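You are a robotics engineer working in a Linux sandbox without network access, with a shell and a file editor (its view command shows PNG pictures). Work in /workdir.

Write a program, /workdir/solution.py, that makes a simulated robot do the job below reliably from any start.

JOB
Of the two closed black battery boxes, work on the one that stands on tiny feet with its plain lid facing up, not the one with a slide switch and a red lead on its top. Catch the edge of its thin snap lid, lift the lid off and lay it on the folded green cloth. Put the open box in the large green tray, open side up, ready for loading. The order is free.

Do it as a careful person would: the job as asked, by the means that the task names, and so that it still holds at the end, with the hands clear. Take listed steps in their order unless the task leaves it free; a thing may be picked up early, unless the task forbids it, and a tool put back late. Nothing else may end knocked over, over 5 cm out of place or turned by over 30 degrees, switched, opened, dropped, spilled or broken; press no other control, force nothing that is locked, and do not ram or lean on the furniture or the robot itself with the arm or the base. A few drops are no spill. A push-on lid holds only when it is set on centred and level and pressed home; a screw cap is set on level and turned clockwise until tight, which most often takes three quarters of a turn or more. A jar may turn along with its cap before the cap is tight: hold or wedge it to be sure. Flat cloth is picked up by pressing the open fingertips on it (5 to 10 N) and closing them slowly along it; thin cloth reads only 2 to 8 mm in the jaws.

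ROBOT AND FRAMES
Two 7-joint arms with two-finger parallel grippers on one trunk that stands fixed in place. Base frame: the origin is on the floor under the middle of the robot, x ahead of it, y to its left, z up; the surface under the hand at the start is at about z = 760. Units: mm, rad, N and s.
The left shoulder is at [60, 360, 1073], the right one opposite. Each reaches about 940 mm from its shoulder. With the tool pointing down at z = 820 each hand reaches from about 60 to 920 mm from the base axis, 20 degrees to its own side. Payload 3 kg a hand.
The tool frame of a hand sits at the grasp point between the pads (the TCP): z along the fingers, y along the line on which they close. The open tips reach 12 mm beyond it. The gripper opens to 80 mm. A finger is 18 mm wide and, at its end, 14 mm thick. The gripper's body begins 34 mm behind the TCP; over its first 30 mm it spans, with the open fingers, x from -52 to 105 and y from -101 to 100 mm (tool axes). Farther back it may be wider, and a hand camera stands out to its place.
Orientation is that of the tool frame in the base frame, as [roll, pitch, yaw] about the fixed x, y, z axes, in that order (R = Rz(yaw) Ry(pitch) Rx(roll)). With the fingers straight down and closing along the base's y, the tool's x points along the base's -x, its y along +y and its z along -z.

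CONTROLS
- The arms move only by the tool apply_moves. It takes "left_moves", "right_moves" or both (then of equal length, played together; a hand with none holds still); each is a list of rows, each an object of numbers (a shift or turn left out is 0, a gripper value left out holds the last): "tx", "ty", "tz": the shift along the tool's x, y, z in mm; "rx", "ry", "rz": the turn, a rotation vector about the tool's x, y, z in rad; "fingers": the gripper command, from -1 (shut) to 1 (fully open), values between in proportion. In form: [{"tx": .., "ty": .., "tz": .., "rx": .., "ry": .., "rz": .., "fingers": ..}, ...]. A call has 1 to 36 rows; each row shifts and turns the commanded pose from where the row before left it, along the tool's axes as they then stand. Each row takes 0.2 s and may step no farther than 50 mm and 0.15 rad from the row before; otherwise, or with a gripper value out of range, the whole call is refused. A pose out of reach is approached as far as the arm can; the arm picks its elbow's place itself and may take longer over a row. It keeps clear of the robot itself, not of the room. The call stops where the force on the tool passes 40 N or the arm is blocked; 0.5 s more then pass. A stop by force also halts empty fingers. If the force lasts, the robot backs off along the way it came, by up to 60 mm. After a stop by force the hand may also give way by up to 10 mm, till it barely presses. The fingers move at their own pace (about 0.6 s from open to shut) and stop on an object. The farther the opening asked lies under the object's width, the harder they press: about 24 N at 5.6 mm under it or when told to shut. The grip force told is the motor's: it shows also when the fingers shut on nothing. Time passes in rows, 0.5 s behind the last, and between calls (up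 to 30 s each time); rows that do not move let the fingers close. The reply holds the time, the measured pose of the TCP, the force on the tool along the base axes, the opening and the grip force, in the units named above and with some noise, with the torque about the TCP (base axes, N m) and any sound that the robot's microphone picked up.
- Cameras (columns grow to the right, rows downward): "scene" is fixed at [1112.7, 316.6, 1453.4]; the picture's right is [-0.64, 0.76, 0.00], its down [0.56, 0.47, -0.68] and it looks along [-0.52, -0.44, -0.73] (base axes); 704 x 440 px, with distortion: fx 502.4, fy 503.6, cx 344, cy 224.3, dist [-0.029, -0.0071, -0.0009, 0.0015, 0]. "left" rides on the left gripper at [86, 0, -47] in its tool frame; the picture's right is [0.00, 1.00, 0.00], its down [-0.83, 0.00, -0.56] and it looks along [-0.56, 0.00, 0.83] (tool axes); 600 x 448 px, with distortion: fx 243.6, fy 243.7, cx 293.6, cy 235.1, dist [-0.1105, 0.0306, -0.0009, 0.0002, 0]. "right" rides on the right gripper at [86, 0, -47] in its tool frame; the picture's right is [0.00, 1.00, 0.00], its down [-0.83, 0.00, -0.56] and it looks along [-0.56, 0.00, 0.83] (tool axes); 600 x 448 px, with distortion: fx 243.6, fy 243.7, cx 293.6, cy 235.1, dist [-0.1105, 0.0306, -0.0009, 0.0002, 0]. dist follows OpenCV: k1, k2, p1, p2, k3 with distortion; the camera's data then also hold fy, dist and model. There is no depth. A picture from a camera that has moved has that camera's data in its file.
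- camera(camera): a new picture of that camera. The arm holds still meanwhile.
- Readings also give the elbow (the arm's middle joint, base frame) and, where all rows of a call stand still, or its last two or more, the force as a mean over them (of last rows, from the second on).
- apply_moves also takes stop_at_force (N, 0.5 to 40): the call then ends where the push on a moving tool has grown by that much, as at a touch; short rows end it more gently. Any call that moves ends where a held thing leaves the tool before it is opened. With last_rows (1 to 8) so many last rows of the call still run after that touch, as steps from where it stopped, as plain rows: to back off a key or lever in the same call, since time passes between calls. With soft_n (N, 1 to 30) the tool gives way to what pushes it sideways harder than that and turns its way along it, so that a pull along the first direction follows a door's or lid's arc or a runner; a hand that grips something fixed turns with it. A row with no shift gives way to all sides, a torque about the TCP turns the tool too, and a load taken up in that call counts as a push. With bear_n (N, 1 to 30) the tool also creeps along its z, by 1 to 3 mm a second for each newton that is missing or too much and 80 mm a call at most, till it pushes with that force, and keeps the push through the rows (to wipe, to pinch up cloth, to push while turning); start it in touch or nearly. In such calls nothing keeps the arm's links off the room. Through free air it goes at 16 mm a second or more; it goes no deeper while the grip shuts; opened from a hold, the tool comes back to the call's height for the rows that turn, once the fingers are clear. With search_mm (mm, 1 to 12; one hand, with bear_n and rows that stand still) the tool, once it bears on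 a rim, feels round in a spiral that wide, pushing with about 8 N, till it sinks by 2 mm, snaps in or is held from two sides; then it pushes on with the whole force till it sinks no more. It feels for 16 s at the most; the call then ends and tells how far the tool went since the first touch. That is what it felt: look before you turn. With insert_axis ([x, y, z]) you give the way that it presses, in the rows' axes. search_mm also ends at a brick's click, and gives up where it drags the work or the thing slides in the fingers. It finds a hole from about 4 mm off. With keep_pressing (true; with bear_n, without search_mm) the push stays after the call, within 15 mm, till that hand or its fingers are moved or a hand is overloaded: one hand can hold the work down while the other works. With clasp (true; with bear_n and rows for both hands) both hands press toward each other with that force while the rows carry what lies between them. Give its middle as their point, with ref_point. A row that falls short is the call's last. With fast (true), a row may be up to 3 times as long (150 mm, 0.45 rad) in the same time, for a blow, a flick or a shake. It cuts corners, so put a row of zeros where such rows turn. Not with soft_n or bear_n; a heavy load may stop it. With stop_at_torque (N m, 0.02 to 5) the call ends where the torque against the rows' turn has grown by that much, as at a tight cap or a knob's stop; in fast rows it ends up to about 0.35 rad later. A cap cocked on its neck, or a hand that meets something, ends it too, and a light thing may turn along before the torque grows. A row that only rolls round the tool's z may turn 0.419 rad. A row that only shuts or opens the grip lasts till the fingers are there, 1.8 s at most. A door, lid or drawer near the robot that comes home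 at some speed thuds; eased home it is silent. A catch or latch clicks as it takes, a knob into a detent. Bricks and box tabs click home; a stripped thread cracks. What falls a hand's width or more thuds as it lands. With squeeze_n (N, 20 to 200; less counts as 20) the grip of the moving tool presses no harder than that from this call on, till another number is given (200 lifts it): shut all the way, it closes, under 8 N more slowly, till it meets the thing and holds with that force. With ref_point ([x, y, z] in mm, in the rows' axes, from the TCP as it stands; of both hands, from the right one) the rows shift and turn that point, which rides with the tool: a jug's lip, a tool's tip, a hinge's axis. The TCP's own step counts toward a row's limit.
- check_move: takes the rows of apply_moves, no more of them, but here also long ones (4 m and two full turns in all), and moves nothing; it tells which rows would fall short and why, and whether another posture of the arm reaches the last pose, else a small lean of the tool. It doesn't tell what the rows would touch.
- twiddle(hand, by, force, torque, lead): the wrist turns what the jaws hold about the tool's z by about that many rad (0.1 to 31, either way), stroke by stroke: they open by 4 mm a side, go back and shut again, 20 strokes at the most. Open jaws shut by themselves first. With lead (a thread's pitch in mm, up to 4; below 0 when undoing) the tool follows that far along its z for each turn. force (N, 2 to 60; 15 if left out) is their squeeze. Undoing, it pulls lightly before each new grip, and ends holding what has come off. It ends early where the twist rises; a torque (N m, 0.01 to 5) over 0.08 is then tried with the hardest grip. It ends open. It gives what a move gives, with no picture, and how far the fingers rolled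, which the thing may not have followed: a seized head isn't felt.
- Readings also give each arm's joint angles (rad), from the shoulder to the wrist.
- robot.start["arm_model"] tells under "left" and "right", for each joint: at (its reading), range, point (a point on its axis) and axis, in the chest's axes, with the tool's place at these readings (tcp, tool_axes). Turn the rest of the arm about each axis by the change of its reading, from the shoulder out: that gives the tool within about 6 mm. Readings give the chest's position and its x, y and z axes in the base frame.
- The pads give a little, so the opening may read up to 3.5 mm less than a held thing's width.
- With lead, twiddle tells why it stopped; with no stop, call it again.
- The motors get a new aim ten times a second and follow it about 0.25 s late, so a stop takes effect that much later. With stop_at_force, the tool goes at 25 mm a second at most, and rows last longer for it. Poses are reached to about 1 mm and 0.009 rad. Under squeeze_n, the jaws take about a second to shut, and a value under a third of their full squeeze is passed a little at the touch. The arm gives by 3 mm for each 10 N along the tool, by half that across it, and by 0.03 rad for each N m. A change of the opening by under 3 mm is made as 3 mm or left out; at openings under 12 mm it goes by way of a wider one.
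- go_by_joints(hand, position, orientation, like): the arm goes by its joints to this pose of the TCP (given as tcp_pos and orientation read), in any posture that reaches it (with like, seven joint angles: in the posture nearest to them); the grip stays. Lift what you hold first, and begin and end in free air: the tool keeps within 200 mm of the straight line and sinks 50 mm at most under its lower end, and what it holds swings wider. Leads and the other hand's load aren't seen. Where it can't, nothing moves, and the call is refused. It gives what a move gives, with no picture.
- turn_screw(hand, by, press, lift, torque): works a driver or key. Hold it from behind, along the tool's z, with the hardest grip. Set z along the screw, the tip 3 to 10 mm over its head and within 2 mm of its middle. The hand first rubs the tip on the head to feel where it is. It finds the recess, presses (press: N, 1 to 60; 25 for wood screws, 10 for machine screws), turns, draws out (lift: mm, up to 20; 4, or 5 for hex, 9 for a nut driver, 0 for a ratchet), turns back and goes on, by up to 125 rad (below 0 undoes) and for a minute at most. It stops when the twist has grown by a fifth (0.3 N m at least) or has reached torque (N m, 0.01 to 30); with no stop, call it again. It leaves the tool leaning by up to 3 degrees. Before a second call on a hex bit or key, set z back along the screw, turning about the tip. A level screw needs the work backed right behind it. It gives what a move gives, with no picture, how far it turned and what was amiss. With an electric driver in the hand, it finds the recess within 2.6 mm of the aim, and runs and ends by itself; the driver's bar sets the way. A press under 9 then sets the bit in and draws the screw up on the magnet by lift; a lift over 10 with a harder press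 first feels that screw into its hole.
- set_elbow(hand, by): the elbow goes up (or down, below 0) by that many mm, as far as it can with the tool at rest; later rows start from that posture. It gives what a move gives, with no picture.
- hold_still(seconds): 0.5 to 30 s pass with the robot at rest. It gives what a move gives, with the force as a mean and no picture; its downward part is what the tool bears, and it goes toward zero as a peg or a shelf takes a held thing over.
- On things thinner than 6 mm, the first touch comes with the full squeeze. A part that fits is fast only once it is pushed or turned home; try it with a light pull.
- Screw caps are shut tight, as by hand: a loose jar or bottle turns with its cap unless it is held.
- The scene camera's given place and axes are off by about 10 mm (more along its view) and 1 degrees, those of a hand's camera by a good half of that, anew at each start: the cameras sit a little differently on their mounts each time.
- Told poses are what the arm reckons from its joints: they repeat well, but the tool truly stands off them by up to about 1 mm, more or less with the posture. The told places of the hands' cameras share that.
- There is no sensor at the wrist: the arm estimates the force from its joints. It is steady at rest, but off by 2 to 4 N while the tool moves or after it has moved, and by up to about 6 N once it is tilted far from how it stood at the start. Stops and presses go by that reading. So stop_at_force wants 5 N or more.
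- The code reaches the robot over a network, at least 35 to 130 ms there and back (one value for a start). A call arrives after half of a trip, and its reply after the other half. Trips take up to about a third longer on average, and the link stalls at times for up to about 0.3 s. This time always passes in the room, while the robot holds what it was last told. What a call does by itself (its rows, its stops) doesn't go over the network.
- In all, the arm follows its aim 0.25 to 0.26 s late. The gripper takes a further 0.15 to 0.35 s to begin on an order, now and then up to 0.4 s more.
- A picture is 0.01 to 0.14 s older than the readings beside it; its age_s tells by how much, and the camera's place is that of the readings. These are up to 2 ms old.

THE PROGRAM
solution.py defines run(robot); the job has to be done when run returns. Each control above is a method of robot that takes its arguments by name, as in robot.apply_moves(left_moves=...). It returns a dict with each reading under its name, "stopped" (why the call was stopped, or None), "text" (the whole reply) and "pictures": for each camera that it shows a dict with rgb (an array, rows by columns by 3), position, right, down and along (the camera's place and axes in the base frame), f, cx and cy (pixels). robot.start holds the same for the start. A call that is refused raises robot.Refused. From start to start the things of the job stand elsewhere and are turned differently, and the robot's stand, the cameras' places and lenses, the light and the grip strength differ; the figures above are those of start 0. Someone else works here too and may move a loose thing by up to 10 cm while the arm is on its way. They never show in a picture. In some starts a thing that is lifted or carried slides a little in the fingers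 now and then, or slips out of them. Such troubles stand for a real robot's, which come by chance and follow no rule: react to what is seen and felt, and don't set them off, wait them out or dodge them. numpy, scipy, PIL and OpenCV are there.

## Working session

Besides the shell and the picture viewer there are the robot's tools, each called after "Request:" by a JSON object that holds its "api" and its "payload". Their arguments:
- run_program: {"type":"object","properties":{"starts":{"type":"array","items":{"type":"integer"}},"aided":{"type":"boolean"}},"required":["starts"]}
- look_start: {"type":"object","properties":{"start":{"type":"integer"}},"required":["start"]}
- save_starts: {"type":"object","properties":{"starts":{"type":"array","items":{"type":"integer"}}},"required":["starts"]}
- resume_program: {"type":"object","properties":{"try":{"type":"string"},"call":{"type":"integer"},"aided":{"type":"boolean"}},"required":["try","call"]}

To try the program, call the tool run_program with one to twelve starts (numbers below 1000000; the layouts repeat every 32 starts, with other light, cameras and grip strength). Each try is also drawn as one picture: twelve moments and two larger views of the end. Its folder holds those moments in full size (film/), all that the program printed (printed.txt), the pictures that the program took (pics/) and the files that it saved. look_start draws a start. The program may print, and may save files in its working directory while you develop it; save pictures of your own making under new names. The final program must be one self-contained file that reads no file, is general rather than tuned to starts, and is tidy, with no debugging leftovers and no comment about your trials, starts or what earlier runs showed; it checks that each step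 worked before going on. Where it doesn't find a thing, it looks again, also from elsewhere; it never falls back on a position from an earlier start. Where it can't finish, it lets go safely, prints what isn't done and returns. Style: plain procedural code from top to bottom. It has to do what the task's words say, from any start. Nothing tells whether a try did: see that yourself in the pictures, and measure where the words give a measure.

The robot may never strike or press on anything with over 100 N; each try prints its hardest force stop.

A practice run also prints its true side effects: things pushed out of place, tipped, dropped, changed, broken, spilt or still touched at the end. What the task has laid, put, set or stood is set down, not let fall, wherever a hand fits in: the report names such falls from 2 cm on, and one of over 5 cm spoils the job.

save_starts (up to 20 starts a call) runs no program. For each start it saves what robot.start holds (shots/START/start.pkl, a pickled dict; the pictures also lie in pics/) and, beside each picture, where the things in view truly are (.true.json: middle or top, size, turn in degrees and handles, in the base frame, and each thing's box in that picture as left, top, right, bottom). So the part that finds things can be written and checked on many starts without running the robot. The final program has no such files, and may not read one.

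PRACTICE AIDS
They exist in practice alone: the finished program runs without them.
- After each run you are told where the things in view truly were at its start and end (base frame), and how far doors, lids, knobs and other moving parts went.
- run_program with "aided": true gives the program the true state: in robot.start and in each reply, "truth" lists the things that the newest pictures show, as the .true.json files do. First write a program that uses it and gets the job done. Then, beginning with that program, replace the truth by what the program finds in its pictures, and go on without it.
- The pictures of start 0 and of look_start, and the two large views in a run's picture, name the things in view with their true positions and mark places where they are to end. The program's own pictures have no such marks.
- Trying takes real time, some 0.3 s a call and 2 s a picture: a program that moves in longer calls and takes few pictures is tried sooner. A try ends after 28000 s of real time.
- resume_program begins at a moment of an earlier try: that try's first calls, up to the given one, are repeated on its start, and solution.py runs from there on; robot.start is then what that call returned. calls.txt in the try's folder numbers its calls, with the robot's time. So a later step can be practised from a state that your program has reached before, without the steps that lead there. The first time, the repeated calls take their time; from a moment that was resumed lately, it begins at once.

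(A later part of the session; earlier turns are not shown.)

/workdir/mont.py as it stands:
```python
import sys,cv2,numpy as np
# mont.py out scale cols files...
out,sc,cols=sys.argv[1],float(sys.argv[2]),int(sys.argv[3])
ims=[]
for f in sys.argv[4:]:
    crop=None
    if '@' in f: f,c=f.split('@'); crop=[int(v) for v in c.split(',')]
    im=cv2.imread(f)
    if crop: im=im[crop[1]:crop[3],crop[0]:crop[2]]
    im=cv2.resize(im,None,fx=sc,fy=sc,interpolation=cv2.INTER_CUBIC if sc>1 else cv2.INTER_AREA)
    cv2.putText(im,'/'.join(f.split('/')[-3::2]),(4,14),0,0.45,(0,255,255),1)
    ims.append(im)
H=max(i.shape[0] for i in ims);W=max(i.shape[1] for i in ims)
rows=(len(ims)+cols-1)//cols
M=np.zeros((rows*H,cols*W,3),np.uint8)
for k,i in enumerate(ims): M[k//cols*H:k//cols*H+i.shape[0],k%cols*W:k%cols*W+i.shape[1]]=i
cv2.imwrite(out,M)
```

View /workdir/mend.png

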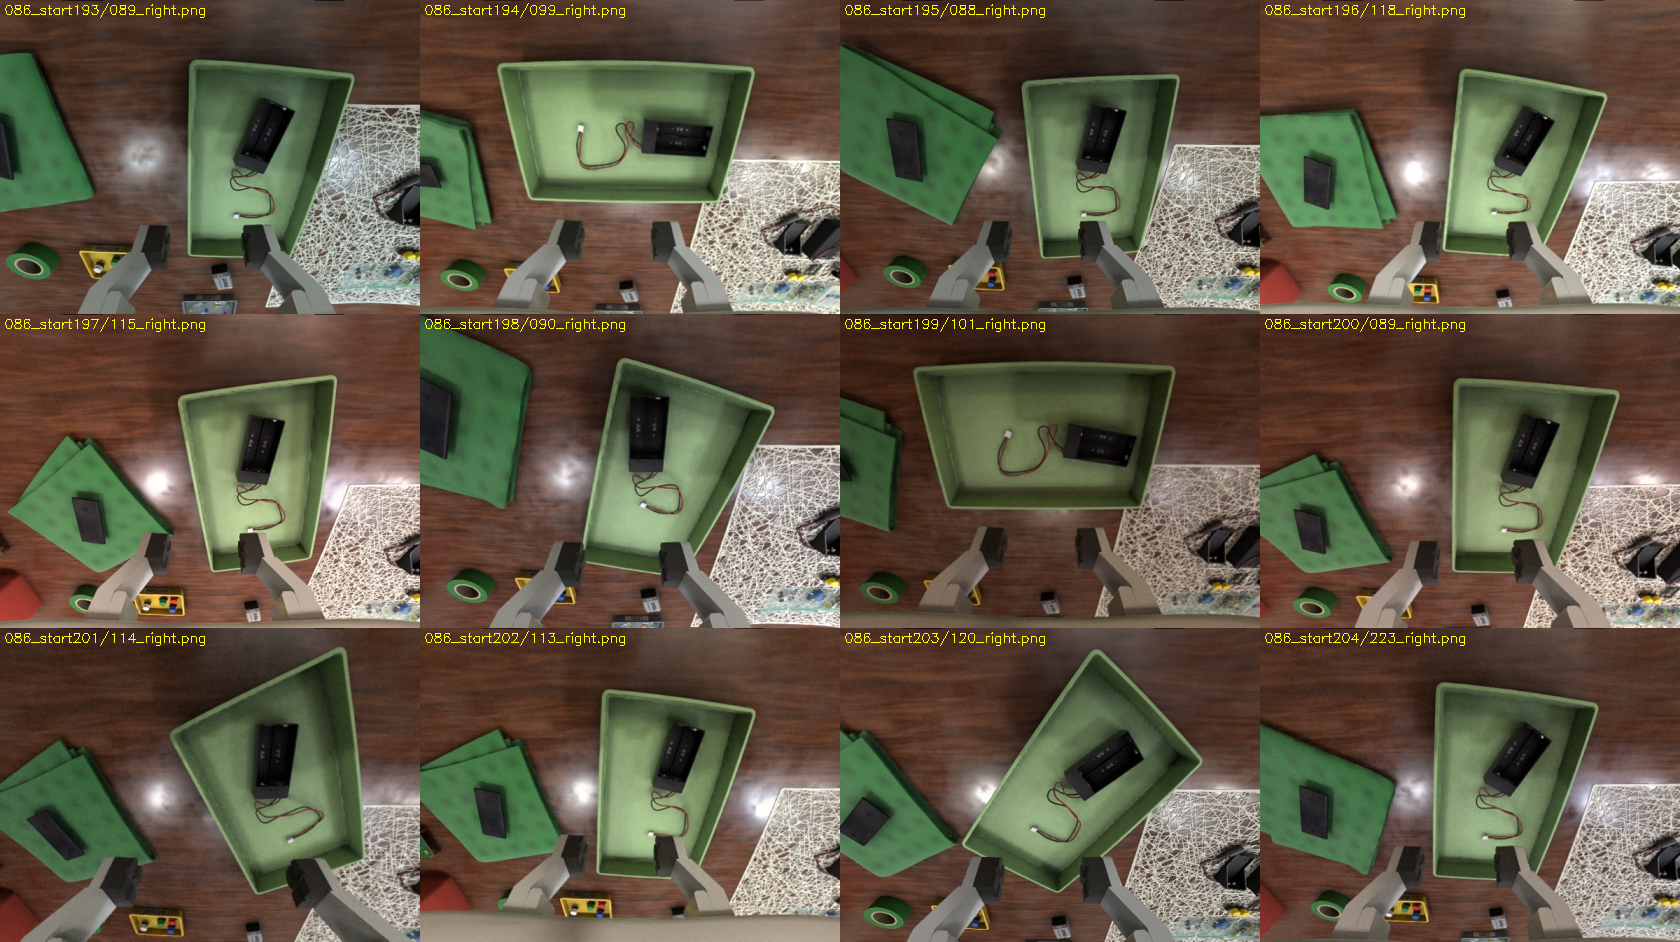

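View /workdir/mx.png

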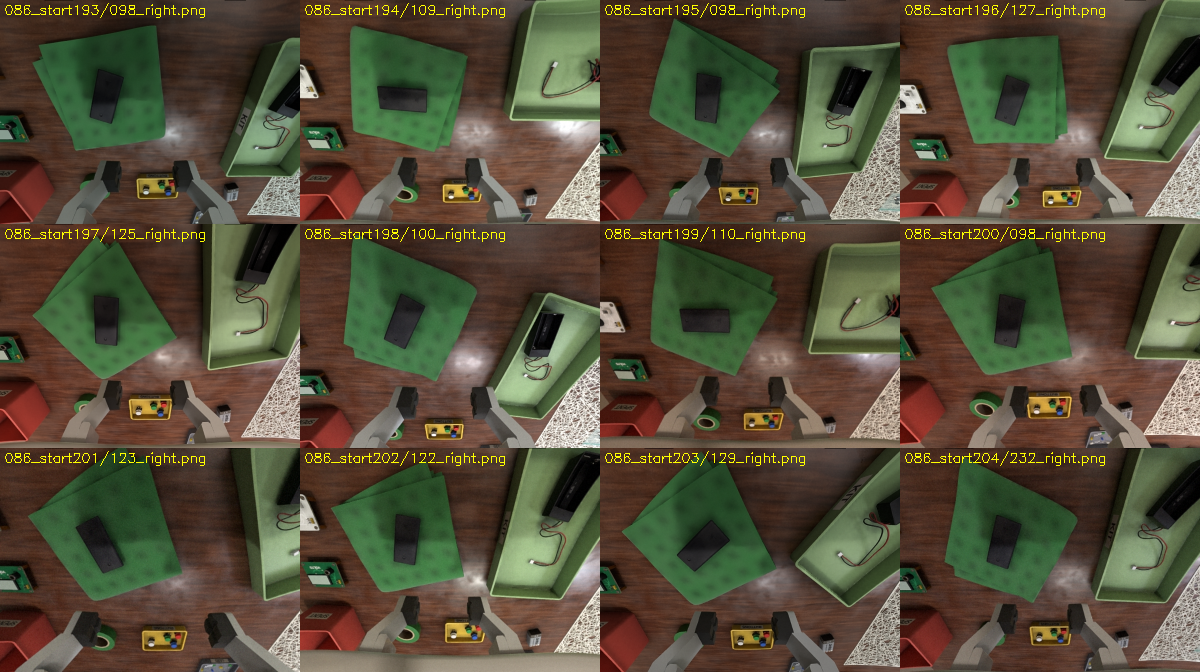

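```bash
cd /workdir && for d in runs/085_start* runs/086_start*; do echo "${d:5} L=$(ls $d/pics/*_left.png | wc -l) R=$(ls $d/pics/*_right.png | wc -l) calls=$(wc -l < $d/calls.txt)"; done; python3 mont.py mx.png 0.42 6 $(ls runs/086_start204/pics/*_right.png | tail -n +8 | head -24)
```

```text
085_start181 L=13 R=18 calls=93
085_start182 L=13 R=18 calls=89
085_start183 L=13 R=18 calls=84
085_start184 L=17 R=17 calls=104
085_start185 L=13 R=18 calls=86
085_start186 L=13 R=18 calls=100
085_start187 L=13 R=18 calls=85
085_start188 L=13 R=23 calls=101
085_start189 L=13 R=18 calls=89
085_start190 L=13 R=18 calls=91
085_start191 L=13 R=18 calls=116
085_start192 L=13 R=18 calls=90
086_start193 L=13 R=18 calls=85
086_start194 L=13 R=18 calls=94
086_start195 L=13 R=18 calls=85
086_start196 L=21 R=18 calls=110
086_start197 L=17 R=18 calls=108
086_start198 L=13 R=18 calls=86
086_start199 L=13 R=18 calls=95
086_start200 L=13 R=18 calls=85
086_start201 L=13 R=24 calls=106
086_start202 L=13 R=23 calls=106
086_start203 L=13 R=18 calls=112
086_start204 L=13 R=29 calls=204
```

View /workdir/mx.png

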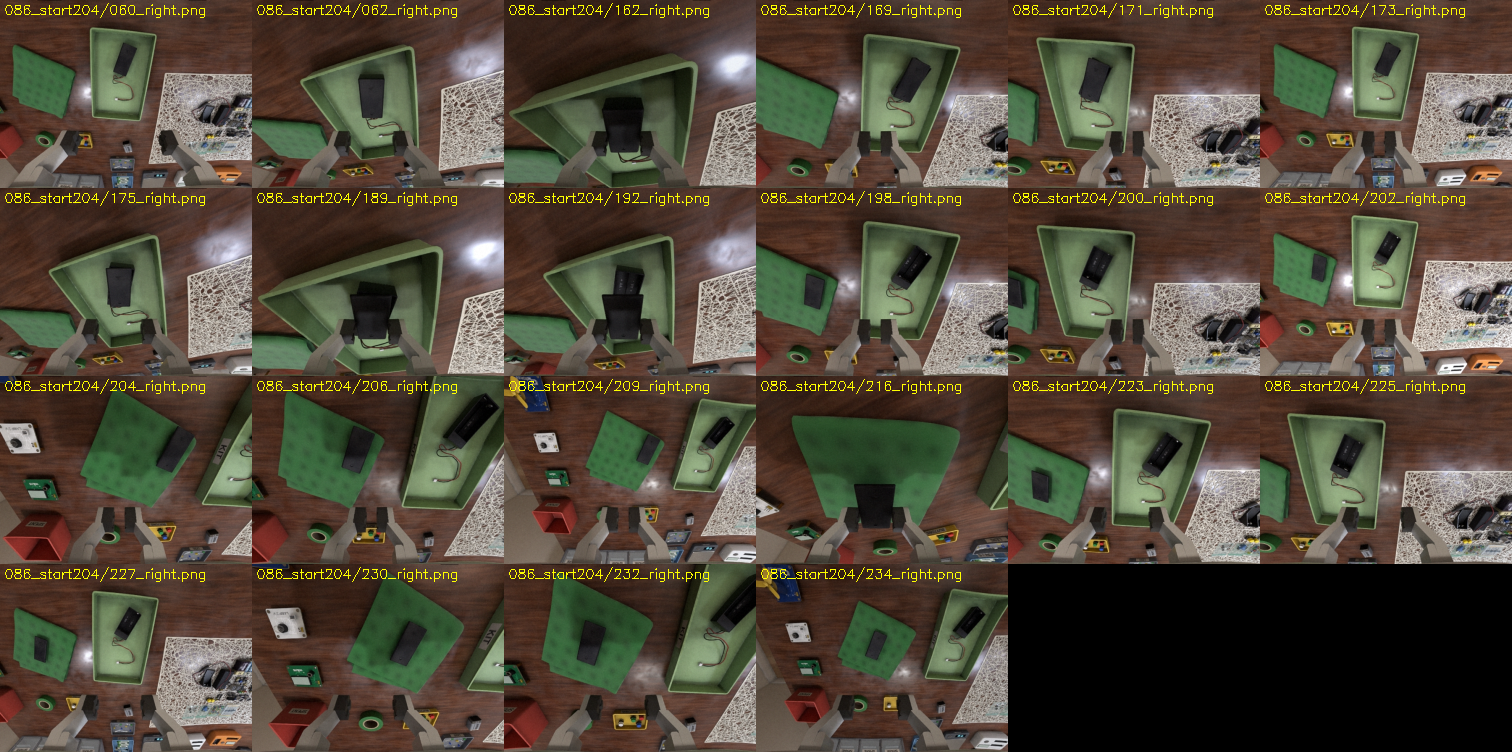

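```bash
cd /workdir && python3 mont.py mx.png 0.36 8 $(ls runs/086_start201/pics/*_right.png | tail -n +9 | head -8) $(ls runs/086_start202/pics/*_right.png | tail -n +9 | head -8) $(ls runs/085_start188/pics/*_right.png | tail -n +9 | head -8) $(ls runs/086_start198/pics/*_right.png | tail -n +7 | head -8); python3 mont.py mend.png 0.36 8 $(ls runs/086_start196/pics/*_left.png | tail -n +6 | head -16) $(ls runs/086_start197/pics/*_left.png | tail -n +8 | head -8) $(ls runs/085_start184/pics/*_left.png | tail -n +8 | head -8)
```

```text
(no output)
```

View /workdir/mx.png

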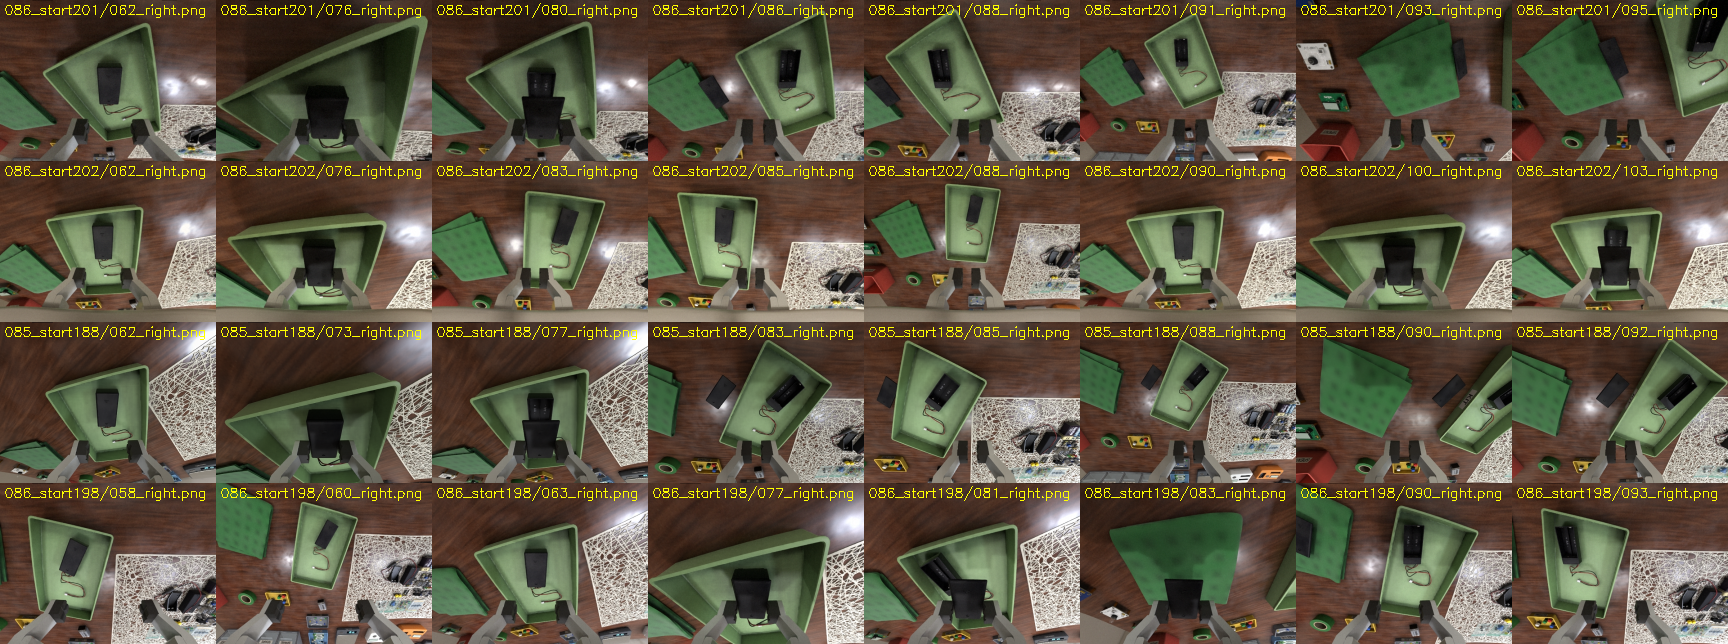

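View /workdir/mend.png

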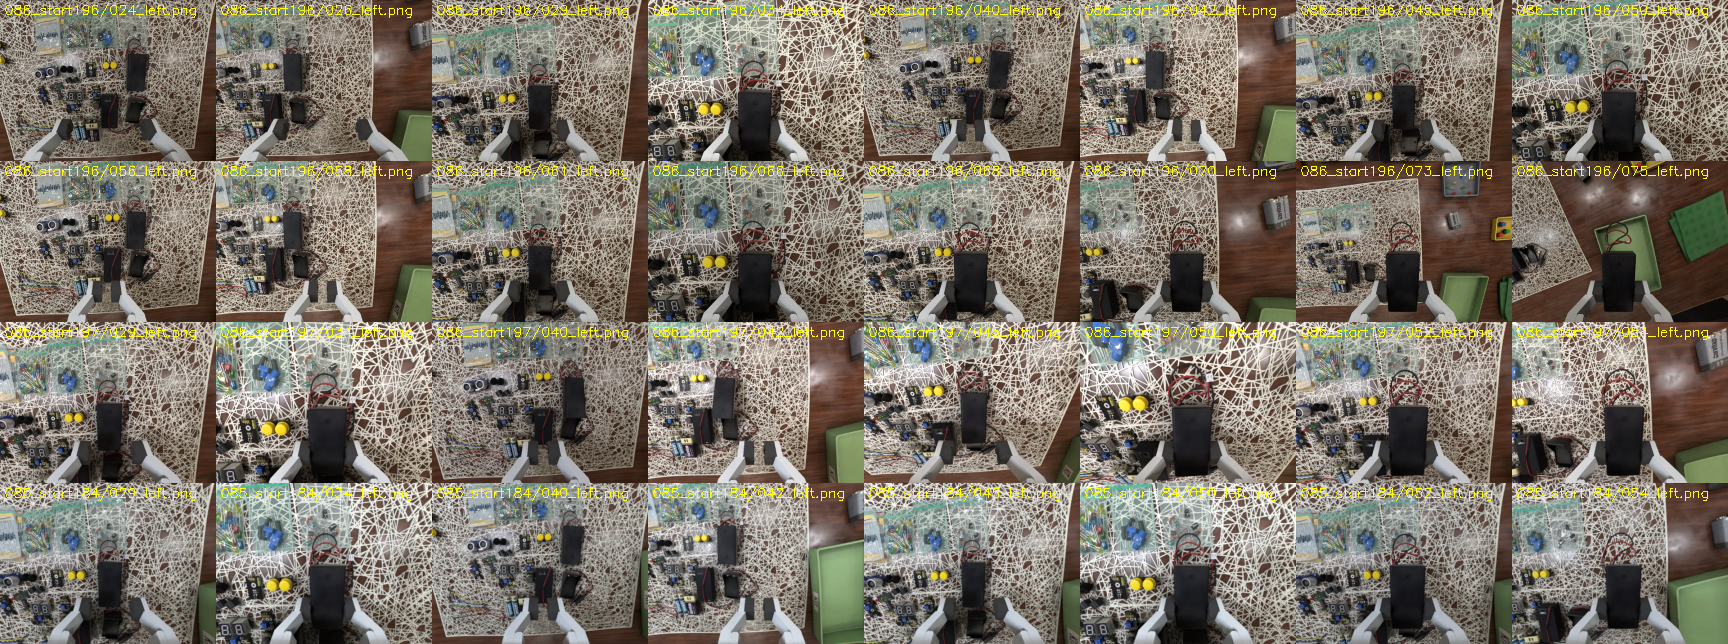

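```bash
cd /workdir; cmp solution.py bak/final_v13.py && echo same
```

```text
same
```

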